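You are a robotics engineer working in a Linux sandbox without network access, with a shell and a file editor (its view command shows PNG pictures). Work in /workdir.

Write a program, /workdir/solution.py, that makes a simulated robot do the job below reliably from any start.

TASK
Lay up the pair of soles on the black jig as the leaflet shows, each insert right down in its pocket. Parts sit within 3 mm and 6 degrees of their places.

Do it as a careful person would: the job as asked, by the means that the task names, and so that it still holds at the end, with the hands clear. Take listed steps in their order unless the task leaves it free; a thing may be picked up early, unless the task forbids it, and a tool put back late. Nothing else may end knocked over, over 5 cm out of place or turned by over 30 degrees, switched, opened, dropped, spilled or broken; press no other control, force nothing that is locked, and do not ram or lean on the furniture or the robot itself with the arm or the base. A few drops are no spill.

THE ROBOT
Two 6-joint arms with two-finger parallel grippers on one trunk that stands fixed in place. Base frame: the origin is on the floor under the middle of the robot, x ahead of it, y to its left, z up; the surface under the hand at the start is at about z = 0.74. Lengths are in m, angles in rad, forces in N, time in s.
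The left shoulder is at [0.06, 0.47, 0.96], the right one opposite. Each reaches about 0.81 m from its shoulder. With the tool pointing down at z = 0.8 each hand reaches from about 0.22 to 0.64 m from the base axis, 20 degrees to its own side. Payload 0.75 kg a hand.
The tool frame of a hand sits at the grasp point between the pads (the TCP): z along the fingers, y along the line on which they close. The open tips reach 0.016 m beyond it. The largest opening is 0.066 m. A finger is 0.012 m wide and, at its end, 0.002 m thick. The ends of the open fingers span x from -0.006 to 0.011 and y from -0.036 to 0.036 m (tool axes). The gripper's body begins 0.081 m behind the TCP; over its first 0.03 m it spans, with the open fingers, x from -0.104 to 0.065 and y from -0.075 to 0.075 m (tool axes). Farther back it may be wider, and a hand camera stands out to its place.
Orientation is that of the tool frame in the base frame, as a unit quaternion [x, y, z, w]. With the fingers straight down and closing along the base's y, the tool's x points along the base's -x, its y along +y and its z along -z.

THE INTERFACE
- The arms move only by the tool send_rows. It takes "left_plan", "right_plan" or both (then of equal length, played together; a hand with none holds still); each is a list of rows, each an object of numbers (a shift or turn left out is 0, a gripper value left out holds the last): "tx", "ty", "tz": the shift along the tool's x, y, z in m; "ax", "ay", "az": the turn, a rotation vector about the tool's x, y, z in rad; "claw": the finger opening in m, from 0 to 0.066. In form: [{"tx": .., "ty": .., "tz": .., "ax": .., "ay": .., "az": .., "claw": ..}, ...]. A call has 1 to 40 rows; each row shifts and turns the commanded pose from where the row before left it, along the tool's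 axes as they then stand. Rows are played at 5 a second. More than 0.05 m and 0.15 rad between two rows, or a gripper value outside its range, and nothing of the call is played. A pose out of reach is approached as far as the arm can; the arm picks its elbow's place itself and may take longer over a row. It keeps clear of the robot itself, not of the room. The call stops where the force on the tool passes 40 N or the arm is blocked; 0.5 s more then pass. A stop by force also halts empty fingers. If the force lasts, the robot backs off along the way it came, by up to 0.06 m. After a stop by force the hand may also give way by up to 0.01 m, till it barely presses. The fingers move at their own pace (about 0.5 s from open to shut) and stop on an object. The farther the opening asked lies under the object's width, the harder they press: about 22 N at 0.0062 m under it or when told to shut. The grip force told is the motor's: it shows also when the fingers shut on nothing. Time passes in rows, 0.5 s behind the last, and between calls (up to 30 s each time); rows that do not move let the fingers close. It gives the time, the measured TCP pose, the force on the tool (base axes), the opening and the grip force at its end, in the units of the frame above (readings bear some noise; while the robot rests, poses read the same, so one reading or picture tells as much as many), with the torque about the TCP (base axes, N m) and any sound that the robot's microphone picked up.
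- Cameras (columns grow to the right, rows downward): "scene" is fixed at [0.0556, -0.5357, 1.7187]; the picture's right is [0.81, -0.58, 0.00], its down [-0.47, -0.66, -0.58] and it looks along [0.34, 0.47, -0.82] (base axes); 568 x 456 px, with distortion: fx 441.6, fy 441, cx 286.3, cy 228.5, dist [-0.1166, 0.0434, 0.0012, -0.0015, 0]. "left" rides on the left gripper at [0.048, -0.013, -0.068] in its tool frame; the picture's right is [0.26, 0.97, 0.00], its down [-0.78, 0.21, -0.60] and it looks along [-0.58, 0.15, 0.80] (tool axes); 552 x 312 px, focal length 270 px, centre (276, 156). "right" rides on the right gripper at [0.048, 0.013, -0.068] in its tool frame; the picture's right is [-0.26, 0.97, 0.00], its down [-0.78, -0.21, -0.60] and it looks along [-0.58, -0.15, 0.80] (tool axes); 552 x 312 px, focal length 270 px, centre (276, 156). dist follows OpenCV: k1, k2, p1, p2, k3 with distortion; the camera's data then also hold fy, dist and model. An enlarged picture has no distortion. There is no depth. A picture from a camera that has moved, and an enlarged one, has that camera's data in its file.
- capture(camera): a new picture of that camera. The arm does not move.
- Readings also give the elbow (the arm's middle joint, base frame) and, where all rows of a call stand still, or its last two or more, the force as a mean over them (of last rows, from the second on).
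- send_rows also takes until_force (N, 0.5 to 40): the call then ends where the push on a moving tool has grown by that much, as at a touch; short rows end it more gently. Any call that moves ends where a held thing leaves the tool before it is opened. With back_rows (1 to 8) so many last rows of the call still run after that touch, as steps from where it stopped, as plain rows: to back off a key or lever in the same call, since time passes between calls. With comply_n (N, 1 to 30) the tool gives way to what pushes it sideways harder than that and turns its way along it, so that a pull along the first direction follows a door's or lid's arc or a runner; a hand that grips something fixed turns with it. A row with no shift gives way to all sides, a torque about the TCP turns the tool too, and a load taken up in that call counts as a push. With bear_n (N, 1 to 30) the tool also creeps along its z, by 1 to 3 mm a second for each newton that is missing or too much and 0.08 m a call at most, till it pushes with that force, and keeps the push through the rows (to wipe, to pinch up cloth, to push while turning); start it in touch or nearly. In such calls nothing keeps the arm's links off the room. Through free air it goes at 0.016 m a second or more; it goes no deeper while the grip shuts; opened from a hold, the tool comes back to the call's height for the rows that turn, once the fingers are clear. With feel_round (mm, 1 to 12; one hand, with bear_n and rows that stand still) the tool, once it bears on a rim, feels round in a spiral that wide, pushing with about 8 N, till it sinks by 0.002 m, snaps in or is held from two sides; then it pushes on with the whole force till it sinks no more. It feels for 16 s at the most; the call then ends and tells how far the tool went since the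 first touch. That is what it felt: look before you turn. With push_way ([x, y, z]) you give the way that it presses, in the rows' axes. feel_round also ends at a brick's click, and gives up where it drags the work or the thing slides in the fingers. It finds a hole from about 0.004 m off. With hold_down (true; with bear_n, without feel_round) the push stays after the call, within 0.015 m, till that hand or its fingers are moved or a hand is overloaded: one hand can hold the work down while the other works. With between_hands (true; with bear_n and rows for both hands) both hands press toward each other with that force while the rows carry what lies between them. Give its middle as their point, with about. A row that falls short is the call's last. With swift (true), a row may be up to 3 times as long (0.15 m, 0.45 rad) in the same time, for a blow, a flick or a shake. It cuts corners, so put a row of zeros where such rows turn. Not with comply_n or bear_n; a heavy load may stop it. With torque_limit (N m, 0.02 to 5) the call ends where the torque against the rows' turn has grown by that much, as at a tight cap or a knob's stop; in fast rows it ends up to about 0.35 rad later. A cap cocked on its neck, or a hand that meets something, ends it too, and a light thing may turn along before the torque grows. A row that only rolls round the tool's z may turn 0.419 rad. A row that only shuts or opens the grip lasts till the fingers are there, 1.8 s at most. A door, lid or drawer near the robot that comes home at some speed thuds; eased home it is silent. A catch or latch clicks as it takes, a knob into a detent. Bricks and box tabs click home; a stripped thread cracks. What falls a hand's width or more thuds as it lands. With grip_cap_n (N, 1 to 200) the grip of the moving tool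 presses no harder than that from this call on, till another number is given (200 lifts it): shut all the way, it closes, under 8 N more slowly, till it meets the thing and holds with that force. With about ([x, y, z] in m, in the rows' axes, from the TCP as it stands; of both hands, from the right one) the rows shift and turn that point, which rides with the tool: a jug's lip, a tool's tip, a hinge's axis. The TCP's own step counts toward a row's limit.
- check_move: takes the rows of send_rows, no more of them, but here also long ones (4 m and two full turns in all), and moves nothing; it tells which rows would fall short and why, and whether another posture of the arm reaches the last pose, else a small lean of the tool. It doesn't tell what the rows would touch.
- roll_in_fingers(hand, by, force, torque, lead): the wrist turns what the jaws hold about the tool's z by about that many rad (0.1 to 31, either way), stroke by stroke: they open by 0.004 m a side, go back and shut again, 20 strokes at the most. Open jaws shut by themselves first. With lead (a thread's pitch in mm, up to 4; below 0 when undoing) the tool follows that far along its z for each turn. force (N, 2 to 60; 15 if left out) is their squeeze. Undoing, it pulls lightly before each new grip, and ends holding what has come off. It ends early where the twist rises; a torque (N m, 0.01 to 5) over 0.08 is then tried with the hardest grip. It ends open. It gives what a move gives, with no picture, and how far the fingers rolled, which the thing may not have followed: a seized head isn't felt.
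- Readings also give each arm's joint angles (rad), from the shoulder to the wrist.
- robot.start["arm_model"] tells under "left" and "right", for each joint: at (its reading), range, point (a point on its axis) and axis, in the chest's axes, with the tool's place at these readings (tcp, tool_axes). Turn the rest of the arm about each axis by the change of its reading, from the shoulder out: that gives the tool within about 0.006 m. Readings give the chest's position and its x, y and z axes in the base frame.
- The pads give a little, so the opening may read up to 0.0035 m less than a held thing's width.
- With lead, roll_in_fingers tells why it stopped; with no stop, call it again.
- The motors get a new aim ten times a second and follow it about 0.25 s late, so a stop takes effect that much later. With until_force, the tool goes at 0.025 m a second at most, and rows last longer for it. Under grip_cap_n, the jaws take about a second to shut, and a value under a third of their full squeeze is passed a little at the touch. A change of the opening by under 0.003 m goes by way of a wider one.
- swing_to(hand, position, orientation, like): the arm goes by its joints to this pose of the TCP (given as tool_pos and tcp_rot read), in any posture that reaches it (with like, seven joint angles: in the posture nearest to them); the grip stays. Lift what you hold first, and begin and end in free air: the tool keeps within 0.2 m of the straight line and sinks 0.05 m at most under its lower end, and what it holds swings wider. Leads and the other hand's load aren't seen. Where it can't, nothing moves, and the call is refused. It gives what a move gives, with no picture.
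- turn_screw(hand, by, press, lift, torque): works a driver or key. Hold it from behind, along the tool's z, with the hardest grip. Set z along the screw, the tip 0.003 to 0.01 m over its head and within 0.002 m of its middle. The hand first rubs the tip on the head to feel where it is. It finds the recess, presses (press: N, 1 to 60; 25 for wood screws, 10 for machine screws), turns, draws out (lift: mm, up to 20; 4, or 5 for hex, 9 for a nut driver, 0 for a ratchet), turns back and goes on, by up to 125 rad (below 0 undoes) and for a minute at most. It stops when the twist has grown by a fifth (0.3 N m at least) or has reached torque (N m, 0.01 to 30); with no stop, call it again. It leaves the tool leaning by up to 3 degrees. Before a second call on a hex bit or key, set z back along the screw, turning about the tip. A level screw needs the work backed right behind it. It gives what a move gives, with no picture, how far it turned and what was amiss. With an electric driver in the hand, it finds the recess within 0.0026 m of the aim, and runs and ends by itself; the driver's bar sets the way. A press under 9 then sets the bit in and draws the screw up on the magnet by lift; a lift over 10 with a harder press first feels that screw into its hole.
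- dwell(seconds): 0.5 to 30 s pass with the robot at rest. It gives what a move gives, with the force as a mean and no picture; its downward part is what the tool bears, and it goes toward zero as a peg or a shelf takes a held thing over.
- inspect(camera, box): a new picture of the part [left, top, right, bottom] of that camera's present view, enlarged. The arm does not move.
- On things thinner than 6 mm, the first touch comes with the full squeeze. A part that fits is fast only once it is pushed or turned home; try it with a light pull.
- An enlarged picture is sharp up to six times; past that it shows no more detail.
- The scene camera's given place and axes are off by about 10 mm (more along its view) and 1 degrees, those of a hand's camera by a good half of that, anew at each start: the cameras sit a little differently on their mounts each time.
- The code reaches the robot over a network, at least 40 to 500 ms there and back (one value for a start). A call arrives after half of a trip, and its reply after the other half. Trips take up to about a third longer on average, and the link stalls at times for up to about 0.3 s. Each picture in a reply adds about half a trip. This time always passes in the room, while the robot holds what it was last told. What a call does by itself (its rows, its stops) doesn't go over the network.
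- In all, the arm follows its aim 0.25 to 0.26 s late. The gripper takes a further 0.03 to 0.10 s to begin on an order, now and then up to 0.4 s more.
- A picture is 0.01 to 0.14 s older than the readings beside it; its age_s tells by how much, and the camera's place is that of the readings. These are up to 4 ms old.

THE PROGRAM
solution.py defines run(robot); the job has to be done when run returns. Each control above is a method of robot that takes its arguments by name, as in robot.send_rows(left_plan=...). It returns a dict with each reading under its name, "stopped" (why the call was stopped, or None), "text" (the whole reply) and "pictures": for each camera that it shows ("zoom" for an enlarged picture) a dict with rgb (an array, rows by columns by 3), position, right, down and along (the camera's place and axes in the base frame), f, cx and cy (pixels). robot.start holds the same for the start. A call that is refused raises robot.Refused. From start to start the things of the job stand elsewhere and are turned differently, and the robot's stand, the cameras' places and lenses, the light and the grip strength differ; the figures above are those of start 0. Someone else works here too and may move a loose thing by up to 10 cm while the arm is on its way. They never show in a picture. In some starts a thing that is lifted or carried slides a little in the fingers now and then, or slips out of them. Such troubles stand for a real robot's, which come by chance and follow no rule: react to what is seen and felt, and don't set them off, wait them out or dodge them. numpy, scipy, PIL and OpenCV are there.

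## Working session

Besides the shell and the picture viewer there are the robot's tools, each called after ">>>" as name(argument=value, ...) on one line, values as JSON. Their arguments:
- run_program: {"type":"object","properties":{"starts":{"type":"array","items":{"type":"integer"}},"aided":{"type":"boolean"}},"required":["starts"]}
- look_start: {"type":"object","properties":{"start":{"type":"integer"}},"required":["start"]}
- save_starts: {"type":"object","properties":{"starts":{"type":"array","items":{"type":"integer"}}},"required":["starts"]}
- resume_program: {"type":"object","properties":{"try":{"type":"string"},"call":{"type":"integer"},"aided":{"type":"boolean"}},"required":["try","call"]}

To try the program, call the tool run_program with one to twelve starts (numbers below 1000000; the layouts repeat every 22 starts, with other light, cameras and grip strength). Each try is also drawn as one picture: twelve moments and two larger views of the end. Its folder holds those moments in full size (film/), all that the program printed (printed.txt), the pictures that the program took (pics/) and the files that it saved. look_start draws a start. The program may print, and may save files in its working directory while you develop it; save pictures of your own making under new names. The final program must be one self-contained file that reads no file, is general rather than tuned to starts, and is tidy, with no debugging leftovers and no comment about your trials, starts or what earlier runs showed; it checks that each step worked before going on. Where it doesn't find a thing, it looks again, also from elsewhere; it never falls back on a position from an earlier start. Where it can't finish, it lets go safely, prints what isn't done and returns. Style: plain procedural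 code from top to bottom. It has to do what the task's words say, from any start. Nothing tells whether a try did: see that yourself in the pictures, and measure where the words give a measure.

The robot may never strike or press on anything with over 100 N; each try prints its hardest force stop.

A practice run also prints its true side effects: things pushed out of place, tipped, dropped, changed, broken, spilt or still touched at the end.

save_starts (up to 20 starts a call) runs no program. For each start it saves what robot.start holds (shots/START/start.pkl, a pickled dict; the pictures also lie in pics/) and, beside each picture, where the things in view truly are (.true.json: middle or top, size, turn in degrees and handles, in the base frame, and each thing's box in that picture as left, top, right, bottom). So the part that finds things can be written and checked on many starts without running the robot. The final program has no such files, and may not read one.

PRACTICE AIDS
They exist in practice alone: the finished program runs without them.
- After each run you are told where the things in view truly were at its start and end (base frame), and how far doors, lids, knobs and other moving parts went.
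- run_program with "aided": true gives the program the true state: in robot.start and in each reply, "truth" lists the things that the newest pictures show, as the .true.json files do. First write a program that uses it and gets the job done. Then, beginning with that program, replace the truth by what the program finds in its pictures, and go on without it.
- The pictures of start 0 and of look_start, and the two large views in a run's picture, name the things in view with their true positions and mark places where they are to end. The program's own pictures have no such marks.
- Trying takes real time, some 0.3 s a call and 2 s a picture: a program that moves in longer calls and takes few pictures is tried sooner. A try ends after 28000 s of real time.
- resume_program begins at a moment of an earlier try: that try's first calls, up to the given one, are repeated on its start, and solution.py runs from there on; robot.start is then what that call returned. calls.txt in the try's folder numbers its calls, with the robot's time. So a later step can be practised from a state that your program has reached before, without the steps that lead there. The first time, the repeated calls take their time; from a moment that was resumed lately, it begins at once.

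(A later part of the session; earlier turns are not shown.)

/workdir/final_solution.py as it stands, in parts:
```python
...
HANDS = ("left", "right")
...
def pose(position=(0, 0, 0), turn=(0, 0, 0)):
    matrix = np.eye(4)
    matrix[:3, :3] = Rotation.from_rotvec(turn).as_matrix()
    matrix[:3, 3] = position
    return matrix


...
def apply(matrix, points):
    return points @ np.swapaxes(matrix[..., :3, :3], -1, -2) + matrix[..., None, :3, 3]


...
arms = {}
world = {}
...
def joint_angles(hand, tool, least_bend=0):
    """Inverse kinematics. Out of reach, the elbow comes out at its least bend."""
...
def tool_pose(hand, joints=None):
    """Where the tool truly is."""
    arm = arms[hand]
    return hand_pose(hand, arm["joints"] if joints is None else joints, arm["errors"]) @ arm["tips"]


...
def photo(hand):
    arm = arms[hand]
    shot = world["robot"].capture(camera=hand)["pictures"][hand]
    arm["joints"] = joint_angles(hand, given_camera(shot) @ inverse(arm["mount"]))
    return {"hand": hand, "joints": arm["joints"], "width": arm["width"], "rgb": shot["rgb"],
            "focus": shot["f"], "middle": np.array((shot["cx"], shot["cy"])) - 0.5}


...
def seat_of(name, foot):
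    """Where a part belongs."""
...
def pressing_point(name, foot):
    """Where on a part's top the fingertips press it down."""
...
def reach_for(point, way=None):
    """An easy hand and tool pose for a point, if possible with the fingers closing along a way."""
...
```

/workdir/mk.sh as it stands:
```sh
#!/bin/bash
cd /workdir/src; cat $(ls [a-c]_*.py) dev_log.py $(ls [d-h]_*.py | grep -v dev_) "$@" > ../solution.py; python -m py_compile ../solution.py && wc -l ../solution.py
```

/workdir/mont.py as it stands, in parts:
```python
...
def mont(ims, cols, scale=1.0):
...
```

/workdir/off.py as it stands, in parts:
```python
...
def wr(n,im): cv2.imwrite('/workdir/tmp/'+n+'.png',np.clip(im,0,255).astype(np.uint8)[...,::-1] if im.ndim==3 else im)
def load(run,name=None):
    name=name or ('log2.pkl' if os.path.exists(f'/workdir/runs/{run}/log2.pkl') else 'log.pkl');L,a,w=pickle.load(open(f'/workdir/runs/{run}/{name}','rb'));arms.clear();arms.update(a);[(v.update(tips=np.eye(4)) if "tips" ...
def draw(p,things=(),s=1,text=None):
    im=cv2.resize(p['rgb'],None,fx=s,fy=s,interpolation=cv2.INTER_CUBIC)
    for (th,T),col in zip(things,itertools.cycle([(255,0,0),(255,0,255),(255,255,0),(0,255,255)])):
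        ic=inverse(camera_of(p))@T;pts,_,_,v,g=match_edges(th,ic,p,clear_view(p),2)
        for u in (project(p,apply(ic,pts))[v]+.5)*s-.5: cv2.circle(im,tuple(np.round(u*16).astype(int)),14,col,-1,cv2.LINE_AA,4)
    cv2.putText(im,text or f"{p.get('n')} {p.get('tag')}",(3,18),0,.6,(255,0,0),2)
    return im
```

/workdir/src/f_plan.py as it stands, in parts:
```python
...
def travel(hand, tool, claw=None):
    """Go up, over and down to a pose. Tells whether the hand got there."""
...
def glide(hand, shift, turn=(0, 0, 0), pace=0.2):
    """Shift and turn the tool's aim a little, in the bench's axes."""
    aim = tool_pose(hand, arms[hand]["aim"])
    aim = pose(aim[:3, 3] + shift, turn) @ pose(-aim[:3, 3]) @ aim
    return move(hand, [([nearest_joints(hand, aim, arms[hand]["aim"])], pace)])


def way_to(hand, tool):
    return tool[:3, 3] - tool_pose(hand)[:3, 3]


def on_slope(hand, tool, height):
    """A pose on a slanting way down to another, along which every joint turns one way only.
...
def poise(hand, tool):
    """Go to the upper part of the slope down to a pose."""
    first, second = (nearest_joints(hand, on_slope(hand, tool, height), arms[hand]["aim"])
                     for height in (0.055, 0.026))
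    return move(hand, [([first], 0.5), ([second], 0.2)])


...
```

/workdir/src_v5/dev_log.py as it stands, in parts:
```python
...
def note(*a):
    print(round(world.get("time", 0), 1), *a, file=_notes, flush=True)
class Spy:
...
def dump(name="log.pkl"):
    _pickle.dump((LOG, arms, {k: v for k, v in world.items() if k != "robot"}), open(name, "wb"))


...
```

```bash
cd /workdir && cut -c1-220 runs/024_start25/notes.txt | sed 's/np.float64//g' > tmp/n25.txt; sed -n '1,40p' tmp/n25.txt; echo ...; sed -n '/left cushion/,$p' tmp/n25.txt | head -70
```

```text
76.5 calibrated left 9
76.5 fingertips left 1.0 [-1.3565 -1.2709  1.9656 -1.7898 -0.0476  2.5459]
116.0 rms 12 0.2866989666620256
154.3 calibrated right 9
154.3 fingertips right 1.0 [ 1.0673 -0.6894  0.0323 -2.0379  0.0634  3.483 ]
154.3 likeliest left outsole [0.7, 0.3, 0.3, 0.2] [array([0.5628, 0.1648, 0.7394])]
154.3 likeliest right outsole [0.69, 0.3, 0.12, 0.05] [array([0.4966, 0.3838, 0.7392])]
154.3 likeliest left midsole [0.83, 0.37, 0.31, 0.3] [array([ 0.514 , -0.278 ,  0.7394])]
154.3 likeliest right midsole [0.77, 0.3, 0.09, 0.09] [array([ 0.6372, -0.414 ,  0.7399])]
154.3 likeliest cushion [0.86, 0.83, 0.48, 0.41] [array([0.349 , 0.1429, 0.74  ])]
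154.3 likeliest shank [0.84, 0.67, 0.47, 0.42] [array([ 0.5539, -0.0684,  0.752 ])]
154.3 likeliest pad [0.84, 0.56, 0.46, 0.44] [array([ 0.3654, -0.3793,  0.74  ])]
154.3 likeliest cushion [0.83, 0.41, 0.36, 0.3] [array([0.4355, 0.292 , 0.74  ])]
154.3 likeliest shank [0.67, 0.42, 0.3, 0.26] [array([ 0.3451, -0.2597,  0.74  ])]
154.3 likeliest pad [0.56, 0.3, 0.27, 0.22] [array([ 0.3532, -0.2962,  0.74  ])]
154.3 CHECKPOINT 68 ready
154.3 plan shank right cost 8.9 take 2.1 lean 0.70 False [ 0.61 -0.24  0.74] -0.52
186.4   look shank 1 [((1.0), (0.56), True)]
189.1   look shank 2 [((1.0), (1.56), True), ((1.0), (1.56), True)]
189.1     seen [  0.1935  -0.3578  -0.4696   0.0213 -12.8255  -5.048 ] z 0.7515
198.5   gripped [-0.6807 -1.2342 -0.5715] [ 0.7317 -3.1656 -1.847 ] width 0.1 of 60.0
198.5   NOT HELD 0.0001
202.0 plan shank right cost 11.4 take 4.8 lean 0.61 False [ 0.61 -0.24  0.74] 0.0
205.9   look shank 1 [((0.0), (0.54), True)]
219.9 likeliest shank [0.8, 0.58, 0.3, 0.28] [array([0.5789, 0.016 , 0.752 ])]
219.9 plan shank right cost 7.6 take 0.2 lean 0.70 False [0.39 0.1  0.74] 0.52
225.5   look shank 1 [((1.0), (1.0), True), ((1.0), (1.0), True)]
228.4   look shank 2 [((1.0), (2.0), True), ((1.0), (2.0), True), ((1.0), (2.0), True)]
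228.4     seen [ 0.721  -0.2766  0.0941  0.0088 19.2204  4.6889] z 0.7521
236.6   gripped [-1.5492 -1.293  -1.0877] [-0.7642 -1.527  -1.1124] width 14.9 of 16.0
241.4   held fit 0.97 seen 0.60 [ 2.0144 -0.8354  0.0765 -0.     -0.9645 23.5543]
249.1   laid [  0.142   -0.6496  -0.0772 -12.8259  10.001   -4.4439]
252.7 CHECKPOINT 108 right outsole
252.7 plan right outsole left cost 13.5 take 0.0 lean 0.42 False [ 0.5087 -0.0116  0.752 ] -1.57
264.1   look right outsole 1 [((0.96), (0.48), True)]
266.8   look right outsole 2 [((0.97), (1.08), True)]
266.8     seen [ 0.2126 -0.8132  2.5455 -7.0961 15.6426 -5.2918] z 0.7418
276.0   gripped [-1.1894 -0.0931 -1.1367] [-0.8341 -0.091  -1.4723] width 56.5 of 56.4
282.9   held fit 0.87 seen 0.35 [-1.0456 -0.6721 -0.7406 25.1332  7.2545 -1.3239]
291.9   laid [ 0.7227 -0.005   1.1472  0.3459 -5.7467 -3.4395]
...
769.1 CHECKPOINT 423 left cushion
769.1 plan cushion left cost 0.0 take 0.0 lean 0.42 True [0.4585 0.0016 0.7669] -1.6
775.2   look cushion 1 [((1.0), (1.0), True), ((1.0), (1.0), True)]
777.9   look cushion 2 [((1.0), (2.0), True), ((1.0), (2.0), True), ((1.0), (2.0), True)]
777.9     seen [ 0.5392 -1.6396  0.0783 -0.      0.     -0.    ] z 0.7401
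786.1   gripped [-0.0626  2.1154 -1.3691] [ 0.2111  2.4392 -1.5754] width 32.5 of 34.0
798.0   held fit 1.00 seen 0.69 [-0.7301  1.995  -0.0292 -0.      0.      0.    ]
800.6   held fit 1.00 seen 0.69 [ 0.0249 -0.0982 -0.0168 -0.      0.      0.    ]
800.6   seat fit 1.00 seen 0.84 [ 0.0371 -0.201   0.      0.      0.     -1.407 ]
805.1   over [-0.1239  0.0892 14.346   5.8784  0.5965 -0.3585]
806.7   in [-0.6663  1.1759  8.8584  4.8919 -1.5929 -4.3578] depth 6.6
819.6   pressed [ 0.048  -3.1804  3.255 ] [-14.0, 15.2, 15.8]
825.2   seat fit 1.00 seen 0.44 [ 1.3215  0.2423  0.      0.     -0.      5.4728]
825.2   seat fit 0.99 seen 0.75 [ 0.0512 -0.6962  0.0003  0.     -0.     -0.3071]
825.2   CHECK cushion left near True out -0.2 at [ -8.5    -14.7224] mean -0.7 proud 3.3 {'centre': [0.451, 0.011, 0.773], 'yaw': -148.0, 'tilt': 0, 'foot_top_z': [0.767, 0.779]}
843.0   nudge left [ 0.5184  0.8551 -0.    ] [ 0.5    0.866 -0.   ] [ 0.2871  0.6557 -2.2484]
845.2   nudged 0.0402 [-0.1412  0.4718 -3.1503]
856.8   pressed [ 1.5123 -0.6064  0.0544] [-0.8, 0.9, 7.8]
862.0   seat fit 1.00 seen 0.50 [0.0594 0.5551 0.0002 0.     0.     2.5852]
862.0   seat fit 1.00 seen 0.41 [ 0.4174  0.0474  0.0001  0.      0.     -0.224 ]
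862.0   CHECK cushion left near True out -0.5 at [-6.5055 15.7055] mean -0.9 proud 0.1 {'centre': [0.451, 0.011, 0.773], 'yaw': -148.0, 'tilt': 0, 'foot_top_z': [0.767, 0.779]}
862.0 CHECKPOINT 477 right shank
862.0 plan shank right cost 0.7 take 0.0 lean 0.42 True [ 0.5173 -0.1297  0.7694] -0.02
869.3   look shank 1 [((0.75), (1.0), True), ((0.75), (1.0), True)]
872.2   look shank 2 [((0.79), (1.92), True), ((0.79), (1.92), True), ((0.79), (1.92), True)]
872.2     seen [   2.1691    0.9402    3.7229    5.4552 -122.4472   59.6767] z 0.7437
872.2   hemmed in 18.0
872.2 plan shank right cost 0.0 take 0.0 lean 0.42 True [ 0.5173 -0.1297  0.7694] -0.02
875.1   look shank 1 [((0.77), (1.0), True), ((0.83), (1.0), True)]
878.0   look shank 2 [((0.84), (2.0), True), ((0.84), (2.0), True), ((0.84), (2.0), True)]
878.0     seen [ 0.21   -0.2959  0.1811  1.1384  4.016   2.1149] z 0.7439
886.1   gripped [-0.7757 -1.1338 -0.2597] [-1.0716 -1.3358 -1.5733] width 5.1 of 16.0
886.1   NOT HELD 0.0051
889.5 plan shank right cost 0.7 take 0.0 lean 0.42 True [ 0.5173 -0.1297  0.7694] -0.02
896.1   look shank 1 [((0.71), (1.0), False)]
912.3 likeliest shank [0.3] [False]
959.5 likeliest shank [0.25, 0.16] [False]
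1008.6 likeliest shank [0.15, 0.14, 0.13] [False]
```

```bash
cd /workdir && cut -c1-220 runs/024_start22/notes.txt | sed 's/np.float64//g' | sed -n '150,250p'
```

```text
748.1   NOT HELD 0.0561
751.5 plan right midsole right cost 2.9 take 2.8 lean 0.52 True [ 0.4827 -0.1102  0.7559] -0.02
758.0   look right midsole 1 [((1.0), (0.67), True)]
761.3   look right midsole 2 [((1.0), (1.33), True)]
761.3     seen [ 0.5809  2.0741 -0.1237  0.6084  0.4298 18.6048] z 0.7643
779.1   gripped [0.3889 1.0399 0.6087] [0.81   1.2929 0.3764] width 51.7 of 49.2
784.7   held fit 0.76 seen 0.45 [ 0.2427  1.5575 -0.9301 -2.8296  5.7379 10.2236]
787.8   held fit 0.94 seen 0.45 [ -0.1183  -0.4026  -0.6271 -23.6898   8.733    1.2311]
787.8   seat fit 0.04 seen 0.19 [-0.1044  0.3534  0.      0.     -0.      0.0455]
791.6   held fit 0.90 seen 0.45 [-0.0098 -0.0406 -0.3209 -5.0793  2.9781  0.1915]
801.1   laid [ 1.5586  1.3514  0.7484  9.2534 -4.4076  1.299 ]
812.1 CALL 423 send_rows stopped in row 5 (right hand): the force on the tool passed its limit at 46 N (the readings are from after the stop); the commanded pose is now the measured one time_s: 812.1 left_tool_pos: [0.33
816.4   pressed [ 6.7916 17.2577 23.6791] [-3.3, -1.3, 25.0]
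823.2   look right outsole 2 [((0.06), (1.38), True)]
845.8 likeliest right outsole [0.3, 0.2, 0.13, 0.09] [False]
898.6 likeliest right outsole [0.33, 0.25, 0.14, 0.04] [array([ 0.4842, -0.1055,  0.771 ])]
898.6 plan right outsole right cost 13.9 take 13.7 lean 0.30 True [ 0.4811 -0.1112  0.752 ] -0.01
912.7   look right outsole 1 [((0.61), (0.58), True)]
915.8   look right outsole 2 [((0.6), (1.29), True)]
915.8     seen [   4.2841   -3.4802  -11.3516 -147.5833  -23.7208    3.8551] z 0.7596
915.8   moved [   4.2841   -3.4802  -11.3516 -147.5833  -23.7208    3.8551]
915.8 plan right outsole right cost 18.4 take 18.3 lean 0.52 True [ 0.4811 -0.1112  0.752 ] -0.01
923.5   look right outsole 1 [((0.35), (0.49), True)]
945.8 likeliest right outsole [0.3, 0.12, 0.09, 0.03] [False]
998.5 likeliest right outsole [0.25, 0.19, 0.09, 0.02] [False]
1055.5 likeliest right outsole [0.15, 0.1, 0.07, 0.06] [False]
```

View /workdir/runs/024_start22/film.png

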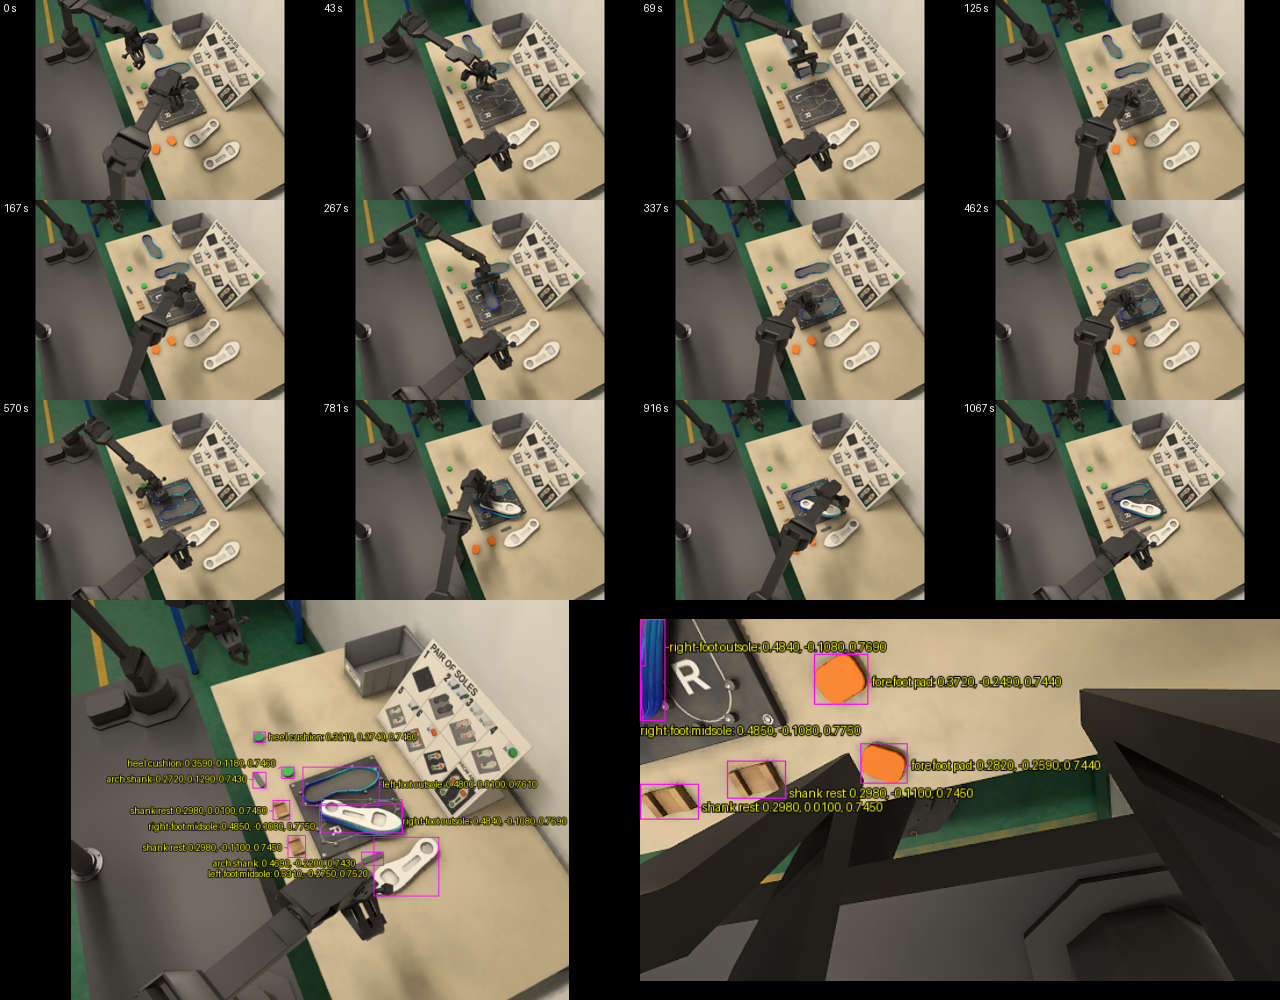

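View /workdir/runs/024_start25/film.png

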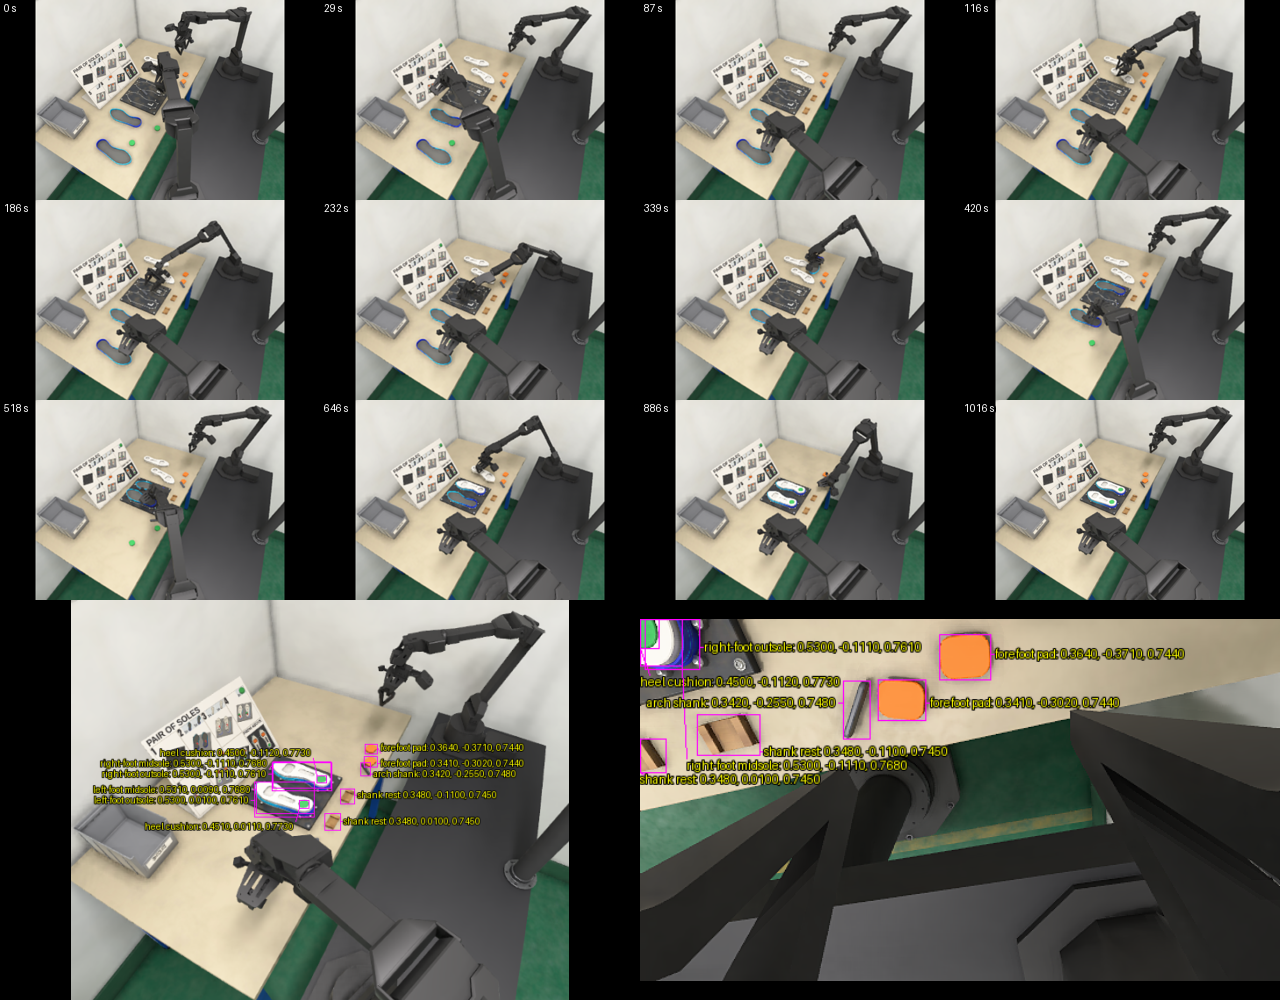

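```bash
cd /workdir && cat off.py && ls shots && cat mont.py && python - <<'EOF'
import json,glob
for s in sorted(glob.glob('shots/*'),key=lambda x:int(x.split('/')[1])):
    f=glob.glob(s+'/pics/*scene.true.json')
    if not f: continue
    t=json.load(open(f[0]))
    t=t if isinstance(t,list) else t.get('things',t)
    print(s,[ (x['centre'],x.get('yaw'),x.get('tilt')) for x in t if x['name']=='arch shank'])
EOF
```

```text
import pickle,glob,sys,os
import numpy as np
np.set_printoptions(precision=4, suppress=True, linewidth=200)
for _f in sorted(glob.glob('/workdir/src/[a-h]_*.py')):
    if 'dev' not in _f: exec(compile(open(_f).read(),_f,'exec'))
from mont import mont
def note(*a): print(*a)
def wr(n,im): cv2.imwrite('/workdir/tmp/'+n+'.png',np.clip(im,0,255).astype(np.uint8)[...,::-1] if im.ndim==3 else im)
def load(run,name=None):
    name=name or ('log2.pkl' if os.path.exists(f'/workdir/runs/{run}/log2.pkl') else 'log.pkl');L,a,w=pickle.load(open(f'/workdir/runs/{run}/{name}','rb'));arms.clear();arms.update(a);[(v.update(tips=np.eye(4)) if "tips" not in v else 0) for v in arms.values()];world.clear();world.update(w);return L
def draw(p,things=(),s=1,text=None):
    im=cv2.resize(p['rgb'],None,fx=s,fy=s,interpolation=cv2.INTER_CUBIC)
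    for (th,T),col in zip(things,itertools.cycle([(255,0,0),(255,0,255),(255,255,0),(0,255,255)])):
        ic=inverse(camera_of(p))@T;pts,_,_,v,g=match_edges(th,ic,p,clear_view(p),2)
        for u in (project(p,apply(ic,pts))[v]+.5)*s-.5: cv2.circle(im,tuple(np.round(u*16).astype(int)),14,col,-1,cv2.LINE_AA,4)
    cv2.putText(im,text or f"{p.get('n')} {p.get('tag')}",(3,18),0,.6,(255,0,0),2)
    return im
0
1
10
2
3
4
5
6
7
8
9
import sys, cv2, numpy as np
def mont(ims, cols, scale=1.0):
    ims=[cv2.resize(i,None,fx=scale,fy=scale,interpolation=cv2.INTER_AREA if scale<1 else cv2.INTER_CUBIC) for i in ims]
    h=max(i.shape[0] for i in ims); w=max(i.shape[1] for i in ims)
    rows=(len(ims)+cols-1)//cols
    o=np.zeros((rows*h,cols*w,3),np.uint8)
    for k,i in enumerate(ims):
        if i.ndim==2: i=np.dstack([i]*3)
        o[k//cols*h:k//cols*h+i.shape[0],k%cols*w:k%cols*w+i.shape[1]]=i
    return o
if __name__=='__main__':
    out,cols,scale=sys.argv[1],int(sys.argv[2]),float(sys.argv[3])
    ims=[]
    for f in sys.argv[4:]:
        i=cv2.imread(f); cv2.putText(i,'/'.join(f.split('/')[-3::2])[-30:],(3,14),0,0.45,(0,0,255),1); ims.append(i)
    cv2.imwrite(out,mont(ims,cols,scale))
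shots/0 [([0.49, -0.068, 0.755], 89.0, 0), ([0.272, 0.129, 0.743], 101.0, 0)]
shots/1 [([0.454, -0.094, 0.755], 48.0, 0), ([0.312, -0.195, 0.743], 81.0, 0)]
shots/2 [([0.344, -0.246, 0.743], 0.0, 0), ([0.568, 0.07, 0.755], -170.0, 0)]
shots/3 [([0.547, -0.057, 0.755], 154.0, 0), ([0.344, -0.252, 0.749], -39.0, 21)]
shots/4 [([0.486, -0.093, 0.755], 81.0, 0), ([0.4, -0.226, 0.743], -84.0, 0)]
shots/5 [([0.262, -0.024, 0.743], 76.0, 0), ([0.468, -0.126, 0.755], 14.0, 0)]
shots/6 [([0.285, 0.07, 0.743], 166.0, 0), ([0.421, -0.005, 0.755], -94.0, 0)]
shots/7 [([0.624, 0.025, 0.755], -85.0, 0), ([0.423, -0.326, 0.743], -143.0, 0)]
shots/8 [([0.315, 0.133, 0.743], 67.0, 0), ([0.541, 0.006, 0.755], 167.0, 0)]
shots/9 [([0.485, -0.05, 0.755], 46.0, 0), ([0.332, -0.097, 0.752], 42.0, 24)]
shots/10 [([0.454, 0.042, 0.755], -60.0, 0), ([0.332, -0.101, 0.754], -42.0, 3)]
```

```bash
cd /workdir && cat > t40.py <<'EOF'
from off import *
L=load('024_start22')
idx=[i for i,p in enumerate(L) if p['n']>321 and p['n']<430]
for i in idx:
    p=L[i]
    print(i,p['n'],p['tag'],[(t['name'][:14],t['centre'],t.get('yaw'),t.get('tilt'),t.get('foot_top_z')) for t in p['truth'] if t['name'].startswith('right-foot')])
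wr('m',mont([draw(L[i]) for i in idx[2:14]],3,0.9))
EOF
python t40.py
```

```text
77 324 take far [('right-foot out', [0.482, -0.11, 0.761], 0.0, 0, [0.752, 0.771]), ('right-foot mid', [0.571, -0.419, 0.752], 7.0, 0, [0.74, 0.763])]
78 326 take near [('right-foot out', [0.482, -0.11, 0.761], 0.0, 0, [0.752, 0.771]), ('right-foot mid', [0.571, -0.419, 0.752], 7.0, 0, [0.74, 0.763])]
79 335 insert [('right-foot out', [0.482, -0.11, 0.761], 0.0, 0, [0.752, 0.771]), ('right-foot mid', [0.476, -0.191, 0.829], 0.0, 1, [0.816, 0.843])]
80 337 insert [('right-foot out', [0.482, -0.11, 0.761], 0.0, 0, [0.752, 0.771]), ('right-foot mid', [0.492, -0.111, 0.811], 0.0, 0, [0.799, 0.823])]
81 351 check [('right-foot out', [0.477, -0.114, 0.771], -40.0, 12, [0.748, 0.793]), ('right-foot mid', [0.478, -0.112, 0.776], -40.0, 12, [0.753, 0.8])]
82 353 check [('right-foot out', [0.477, -0.114, 0.771], -40.0, 12, [0.748, 0.793]), ('right-foot mid', [0.478, -0.112, 0.776], -40.0, 12, [0.753, 0.8])]
83 355 find [('right-foot out', [0.477, -0.114, 0.771], -40.0, 12, [0.748, 0.793]), ('right-foot mid', [0.478, -0.112, 0.776], -40.0, 12, [0.753, 0.8])]
84 358 find [('right-foot out', [0.477, -0.114, 0.771], -40.0, 12, [0.748, 0.793]), ('right-foot mid', [0.478, -0.112, 0.776], -40.0, 12, [0.753, 0.8])]
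85 360 take far [('right-foot out', [0.477, -0.114, 0.771], -40.0, 12, [0.748, 0.793]), ('right-foot mid', [0.478, -0.112, 0.776], -40.0, 12, [0.753, 0.8])]
86 362 take near [('right-foot out', [0.477, -0.114, 0.771], -40.0, 12, [0.748, 0.793]), ('right-foot mid', [0.478, -0.112, 0.776], -40.0, 12, [0.753, 0.8])]
87 364 take far [('right-foot out', [0.477, -0.114, 0.771], -40.0, 12, [0.748, 0.793]), ('right-foot mid', [0.478, -0.112, 0.776], -40.0, 12, [0.753, 0.8])]
88 366 take near [('right-foot out', [0.477, -0.114, 0.771], -40.0, 12, [0.748, 0.793]), ('right-foot mid', [0.478, -0.112, 0.776], -40.0, 12, [0.753, 0.8])]
89 377 take far [('right-foot out', [0.478, -0.113, 0.77], -40.0, 12, [0.748, 0.792]), ('right-foot mid', [0.478, -0.111, 0.776], -40.0, 12, [0.753, 0.799])]
90 379 take near [('right-foot out', [0.478, -0.113, 0.77], -40.0, 12, [0.748, 0.792]), ('right-foot mid', [0.478, -0.111, 0.776], -40.0, 12, [0.753, 0.799])]
91 393 take far [('right-foot out', [0.479, -0.112, 0.77], -39.0, 12, [0.749, 0.791]), ('right-foot mid', [0.48, -0.11, 0.776], -39.0, 12, [0.753, 0.798])]
92 395 take near [('right-foot out', [0.479, -0.112, 0.77], -39.0, 12, [0.749, 0.791]), ('right-foot mid', [0.48, -0.11, 0.776], -39.0, 12, [0.753, 0.798])]
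93 407 insert [('right-foot out', [0.481, -0.11, 0.769], -39.0, 11, [0.749, 0.79]), ('right-foot mid', [0.479, -0.185, 0.828], 0.0, 2, [0.813, 0.844])]
94 409 insert [('right-foot out', [0.481, -0.11, 0.769], -39.0, 11, [0.749, 0.79]), ('right-foot mid', [0.495, -0.106, 0.811], -1.0, 1, [0.798, 0.823])]
95 411 lay [('right-foot out', [0.481, -0.11, 0.769], -39.0, 11, [0.749, 0.79]), ('right-foot mid', [0.483, -0.108, 0.82], -40.0, 11, [0.8, 0.841])]
96 428 check [('right-foot out', [0.484, -0.108, 0.769], -39.0, 11, [0.749, 0.789]), ('right-foot mid', [0.485, -0.108, 0.775], -39.0, 11, [0.754, 0.796])]
```

View /workdir/tmp/m.png

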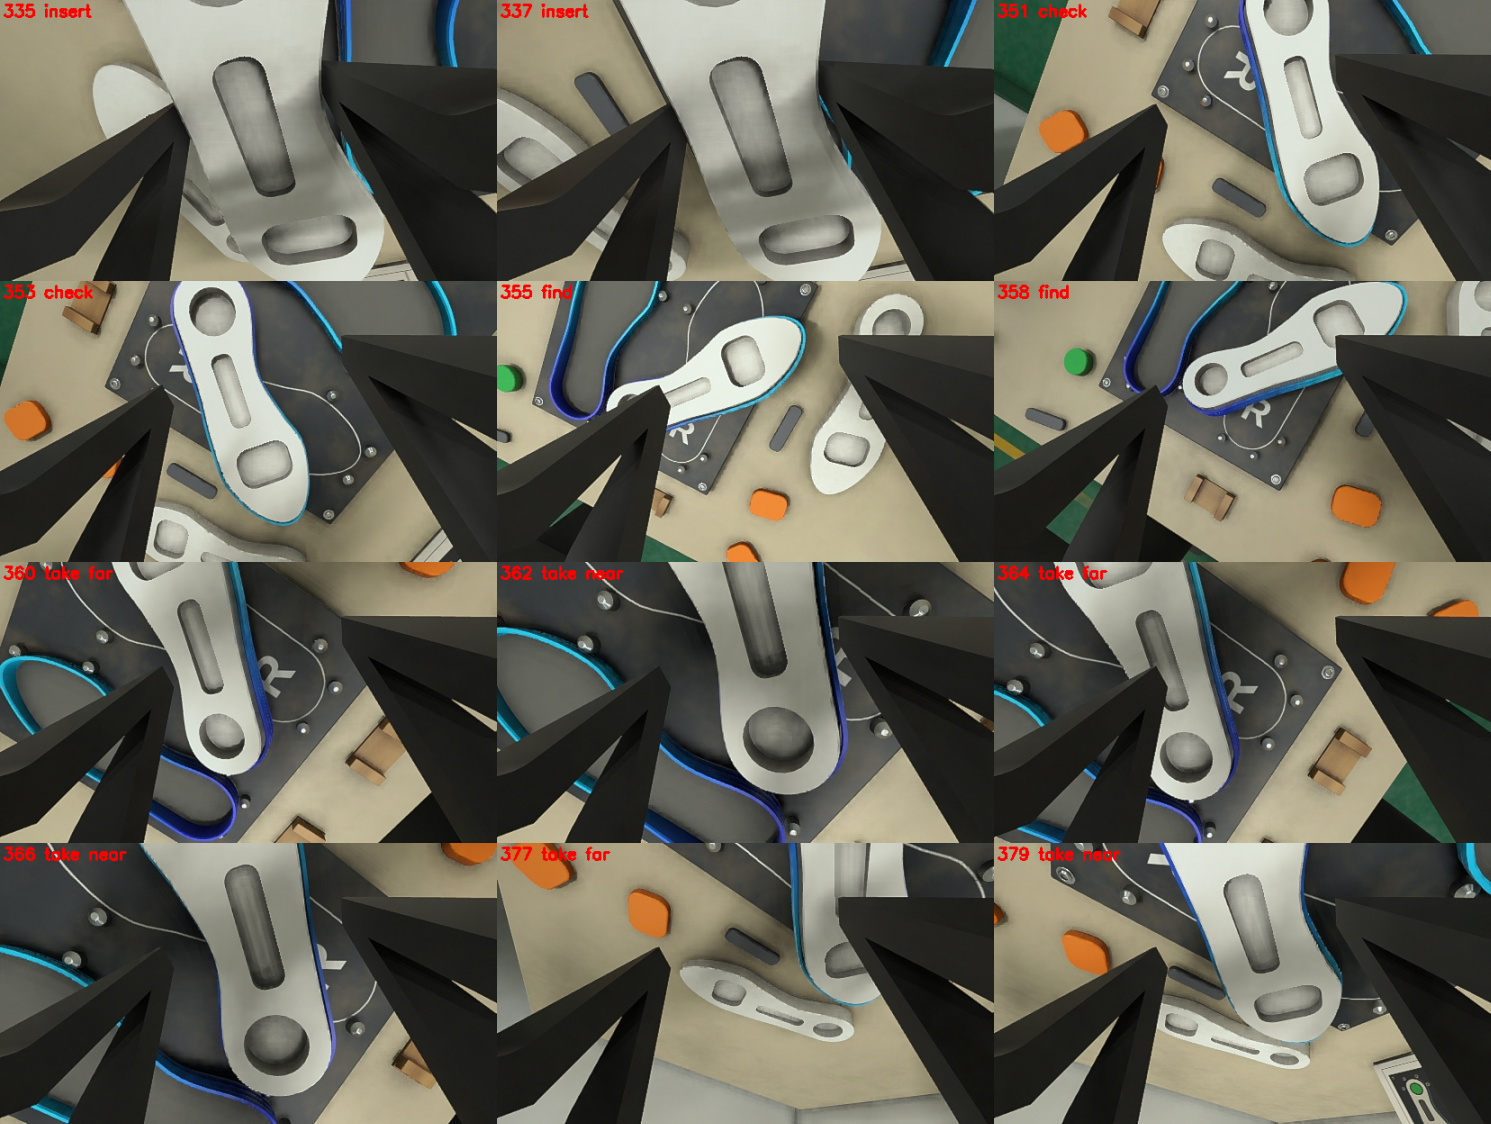

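```bash
cd /workdir && sed -n '334,354p' runs/024_start22/calls.txt | cut -c1-260; ls runs/024_start22 runs/024_start22/film; cat src/x8.py src/x6.py | head -60
```

```text
334 649.2 s send_rows
335 649.4 s capture
336 652.6 s send_rows
337 652.8 s capture
338 654.8 s send_rows
339 656.3 s send_rows
340 657.6 s send_rows
341 659.5 s send_rows
342 661.9 s send_rows
343 663.8 s send_rows
344 666.6 s send_rows
345 668.8 s send_rows
346 670.5 s send_rows
347 671.9 s send_rows
348 673.7 s send_rows
349 675.8 s send_rows
350 677.7 s send_rows
351 677.9 s capture
352 680.2 s send_rows
353 680.5 s capture
354 684.9 s send_rows
runs/024_start22:
calls.txt
film
film.png
log.pkl
notes.txt
pics
printed.txt
solution.py
state244.pkl
state321.pkl
state68.pkl
state88.pkl

runs/024_start22/film:
00_0s.png
01_43s.png
02_69s.png
03_125s.png
04_167s.png
05_267s.png
06_337s.png
07_462s.png
08_570s.png
09_781s.png
10_916s.png
11_1067s.png
RESUME = '/workdir/runs/017_start0/state286.pkl'
SPOIL = {("cushion","right"):(2.5,0,0),("cushion","left"):(-1.5,2,0),("shank","right"):(0,2.5,0),("shank","left"):(-2.5,0,0),("pad","right"):(0,-2.5,0),("pad","left"):(1.5,1,0.06)}
_restore = restore
def restore(robot, path):
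    _restore(robot, path)
    for (kind, foot), part in world["laid"].items():
        if kind.endswith("sole"): part["pose"] = flat(part["pose"], JIG_TOP + OUTSOLE_FLOOR * (kind == "midsole"))
RESUME = '/workdir/runs/017_start1/state493.pkl'

def wrist_glide(hand, shift, yaw=0, rest=1):
    arm = arms[hand]
    shifts, turns = slopes(hand, arm["joints"])
    d = np.linalg.solve(np.vstack([shifts[:2, 3:], turns[2:, 3:]]), (*shift[:2], yaw))
    return move(hand, [([arm["aim"] + np.r_[0, 0, 0, d]], 0.3)], rest=rest)

def state(hand, seat, label):
    r = world["reply"]
    note("   ", label, np.round(between(seat, held_pose(hand)) * 1000, 1), "lag", np.round((arms[hand]["aim"] - arms[hand]["joints"]) * 1000), "F", r[hand + "_ft_force"])

def insert(part, hand, foot, seat):
    name, kind, load = part["name"], kind_of(part["name"]), arms[hand]["load"]
    world["tag"] = "insert"
    robot = world["robot"]
    for trial, (method, off) in enumerate([(m, o) for o in ((2.5, 0), (0, 2.5), (-2.5, 0), (0, -2.5)) for m in ("servo", "feel")]):
        travel(hand, aside(hand, seat @ load["grip"], 0.04, 0.07))
        pictures = [weigh_grip(hand)]
        poise(hand, raised(seat, ENTRY[kind]) @ load["grip"])
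        pictures.append(weigh_grip(hand))
        seat = nearest_alike(name, seat_of(name, foot, pictures), seat)
        goal = pose((off[0] * MM, off[1] * MM, 0)) @ seat
        home_in(hand, raised(goal, ENTRY[kind]) @ load["grip"])
        depth = max(LEDGE[kind] - tips_height(load["grip"], arms[hand]["width"]), 0)
        note("TRIAL", trial, method, off, "depth", round(depth * 1000, 1))
        state(hand, seat, "over")
        miss = way_to(hand, seat @ load["grip"])
        glide(hand, DOWN * (1.5 * MM - miss[2] - depth), pace=0.1)
        state(hand, seat, "down")
        if method == "servo":
            for k in range(10):
                miss = way_to(hand, seat @ load["grip"])
                if -miss[2] < depth + 0.7 * MM: break
                step = miss[:2] * max(1, 2 * MM / length(miss[:2]))
                wrist_glide(hand, step)
                state(hand, seat, "servo")
        else:
            way = (tool_pose(hand)[:3, :3].T @ DOWN).tolist()
            try:
                send(hand, [{"tx": 0.0}] * 3, bear_n=8, feel_round=6, push_way=way)
                note(world["reply"]["text"][:700].replace("\n", " "))
            except robot.Refused as e:
                note("refused", e)
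            state(hand, seat, "felt")
        weigh_grip(hand)
        state(hand, seat, "seen")
        note("   truth", truth_of(dict(part, pose=seat)))
        rise(hand, 0.05)
        if method == "feel":
            t = links(hand, arms[hand]["joints"])[-1]
            t = raised(t, 0.02)
            robot.swing_to(hand=hand, position=t[:3, 3].tolist(), orientation=Rotation.from_matrix(t[:3, :3]).as_quat().tolist())
```

```bash
cd /workdir && cat src/x7.py; cat > src/x10.py <<'EOF'


def run(robot):
    spy = Spy(robot)
    a, w = _pickle.load(open('/workdir/runs/024_start22/state321.pkl', 'rb'))
    arms.update(a); world.update(w); world["robot"] = spy
    for hand in HANDS:
        tool = pose(robot.start[hand + "_tool_pos"], Rotation.from_quat(robot.start[hand + "_tcp_rot"]).as_rotvec())
        arms[hand]["joints"] = arms[hand]["aim"] = joint_angles(hand, tool)
        arms[hand]["width"] = robot.start[hand + "_width"]
    def show(label):
        r = spy.capture(camera="scene"); photo("right")
        note(label, tool_pose("right")[:3, 3], arms["right"]["width"], [(t['name'][:14], t['centre'], t.get('yaw'), t.get('tilt')) for t in r["truth"] if t['name'].startswith('right-foot')])
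    show("start")
    name, foot = "right midsole", "right"
    hand, tool = reach_for(apply(seat_of(name, foot), pressing_point(name, foot)[None])[0])
    note(hand, tool)
    travel(hand, on_slope(hand, tool, 0.055), claw=0); show("travelled")
    poise(hand, tool); show("poised")
    for height in (0.014, 0.007):
        glide(hand, way_to(hand, on_slope(hand, tool, height))); show("glide")
    dump()
EOF
./mk.sh x10.py
```

```text
RESUME = None
def run(robot):
    robot = Spy(robot)
    set_up_arms(robot)
    for hand in HANDS: park(hand)
    np.set_printoptions(formatter={'float':lambda x:f'{x:5.1f}'})
    for hand, side in (("left", 1), ("right", -1)):
        arm = arms[hand]
        for x, y, lean, heading in ((0.45, 0.01, 0.42, 0), (0.51, 0.01, 0.52, 0), (0.40, -0.11, 0.52, -0.9)):
            y = y if side > 0 else -0.1 - y
            tool = pose((x, y, 0.81)) @ pointing(side * heading, lean, 1)
            if not travel(hand, raised(tool, 0.08), OPEN): continue
            for method in (0, 1):
                note(hand, x, y, lean, "method", method)
                shift = np.zeros(3)
                for it in range(4):
                    aim = pose(shift) @ tool
                    path = [nearest_joints(hand, on_slope(hand, aim, h), arm["aim"]) for h in (0.06, 0.04, 0.02, 0.0055, 0.002)]
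                    up = nearest_joints(hand, raised(aim, 0.04), arm["aim"])
                    move(hand, [([up, path[0]], 0.5), (path[1:4], 0.25), (path[4:], 0.1)], rest=2)
                    e0 = way_to(hand, raised(tool, 0.002))
                    if method:
                        send(hand, [{"az": 0.03}, {"az": -0.06}, {"az": 0.03}, {"tx": 0.0}, {"tx": 0.0}])
                    e = way_to(hand, raised(tool, 0.002))
                    r = Rotation.from_matrix(tool[:3, :3] @ tool_pose(hand)[:3, :3].T).as_rotvec()
                    lag = arm["aim"] - arm["joints"]
                    glide(hand, DOWN * 0.005, pace=0.1)
                    e2 = way_to(hand, raised(tool, -0.003))
                    note(f"  {it}", -e0 * 1000, -e * 1000, "rot", -r * 1000, "then", -e2 * 1000, "lag", lag * 1000)
                    shift += e
        park(hand)
1820 ../solution.py
```

>>> resume_program(try="024_start22", call=343, aided=true)

```text
start 22: the program ran to its end; ended at 671 s after 14 calls; force stops 0; side effects: none; picture: runs/025_start22/film.png
truly, at the start (base frame, m): left-foot outsole middle [0.561, 0.161, 0.749], turned -1.0 degrees; left-foot midsole middle [0.531, -0.275, 0.752], turned -165.0 degrees; heel cushion middle [0.321, 0.274, 0.746], turned -67.0 degrees; arch shank middle [0.49, -0.068, 0.755], turned 89.0 degrees; forefoot pad middle [0.372, -0.249, 0.744], turned -166.0 degrees; right-foot outsole middle [0.518, 0.391, 0.749], turned -86.0 degrees; right-foot midsole middle [0.571, -0.419, 0.752], turned 7.0 degrees; heel cushion middle [0.359, 0.118, 0.746], turned 68.0 degrees; arch shank middle [0.272, 0.129, 0.743], turned 101.0 degrees; forefoot pad middle [0.282, -0.259, 0.744], turned -33.0 degrees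; shank rest middle [0.298, 0.01, 0.745], turned -90.0 degrees
truly, at the end (base frame, m): left-foot outsole middle [0.482, 0.011, 0.761], turned -1.0 degrees; left-foot midsole middle [0.531, -0.275, 0.752], turned -165.0 degrees; heel cushion middle [0.321, 0.274, 0.746], turned -67.0 degrees; arch shank middle [0.471, -0.218, 0.743], turned -180.0 degrees; forefoot pad middle [0.372, -0.249, 0.744], turned -166.0 degrees; right-foot outsole middle [0.482, -0.11, 0.761], turned 0.0 degrees; right-foot midsole middle [0.482, -0.11, 0.768], turned 0.0 degrees; heel cushion middle [0.359, 0.118, 0.746], turned 68.0 degrees; arch shank middle [0.272, 0.129, 0.743], turned 101.0 degrees; forefoot pad middle [0.282, -0.259, 0.744], turned -33.0 degrees; shank rest middle [0.298, -0.11, 0.745], turned -90.0 degrees; shank rest middle [0.298, 0.01, 0.745], turned -90.0 degrees; leaflet middle [0.802, 0.004, 0.873], turned -87.0 degrees
```

```bash
cd /workdir && cut -c1-250 runs/025_start22/notes.txt; cat runs/025_start22/calls.txt | tail -16
```

```text
621.9 start [ 0.4529 -0.1178  0.8007] 0.0569 [('right-foot out', [0.482, -0.11, 0.761], 0.0, 0), ('right-foot mid', [0.482, -0.11, 0.768], 0.0, 0)]
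621.9 left [[ 0.5408 -0.7071  0.4555  0.4443]
 [-0.5408 -0.7071 -0.4555 -0.0957]
 [ 0.6442  0.     -0.7648  0.7879]
 [ 0.      0.      0.      1.    ]]
663.1 CALL 3 send_rows None time_s: 663.1 left_tool_pos: [0.4784, -0.0581, 0.8378] left_tcp_rot: [0.885, -0.359, 0.282, 0.092] left_ft_force: [-12.7, 22.9, 6.3] left_torque: [-0.15, 0.11, 0.0] left_width: 0.0001 left_grip_force:
663.1 travelled [ 0.4704 -0.139   0.8016] 0.0569 [('right-foot out', [0.482, -0.11, 0.761], 0.0, 0), ('right-foot mid', [0.482, -0.11, 0.768], 0.0, 0)]
664.7 CALL 6 send_rows None time_s: 664.7 left_tool_pos: [0.4793, -0.0589, 0.8374] left_tcp_rot: [0.884, -0.36, 0.284, 0.092] left_ft_force: [-12.8, 22.6, 4.0] left_torque: [-0.29, 0.13, -0.01] left_width: 0.0001 left_grip_force
664.7 poised [ 0.4705 -0.1392  0.8019] 0.0569 [('right-foot out', [0.482, -0.11, 0.761], 0.0, 0), ('right-foot mid', [0.482, -0.11, 0.768], 0.0, 0)]
667.9 glide [ 0.4719 -0.1447  0.8008] 0.0569 [('right-foot out', [0.482, -0.11, 0.761], 0.0, 0), ('right-foot mid', [0.482, -0.11, 0.768], 0.0, 0)]
670.5 glide [ 0.4724 -0.1482  0.7994] 0.0569 [('right-foot out', [0.482, -0.11, 0.761], 0.0, 0), ('right-foot mid', [0.482, -0.11, 0.768], 0.0, 0)]
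342 656.6 s send_rows
343 658.5 s send_rows
344 658.7 s capture
345 659.0 s capture
346 663.1 s send_rows
347 663.3 s capture
348 663.6 s capture
349 664.7 s send_rows
350 664.9 s capture
351 665.2 s capture
352 667.9 s send_rows
353 668.1 s capture
354 668.4 s capture
355 670.5 s send_rows
356 670.8 s capture
357 671.2 s capture
```

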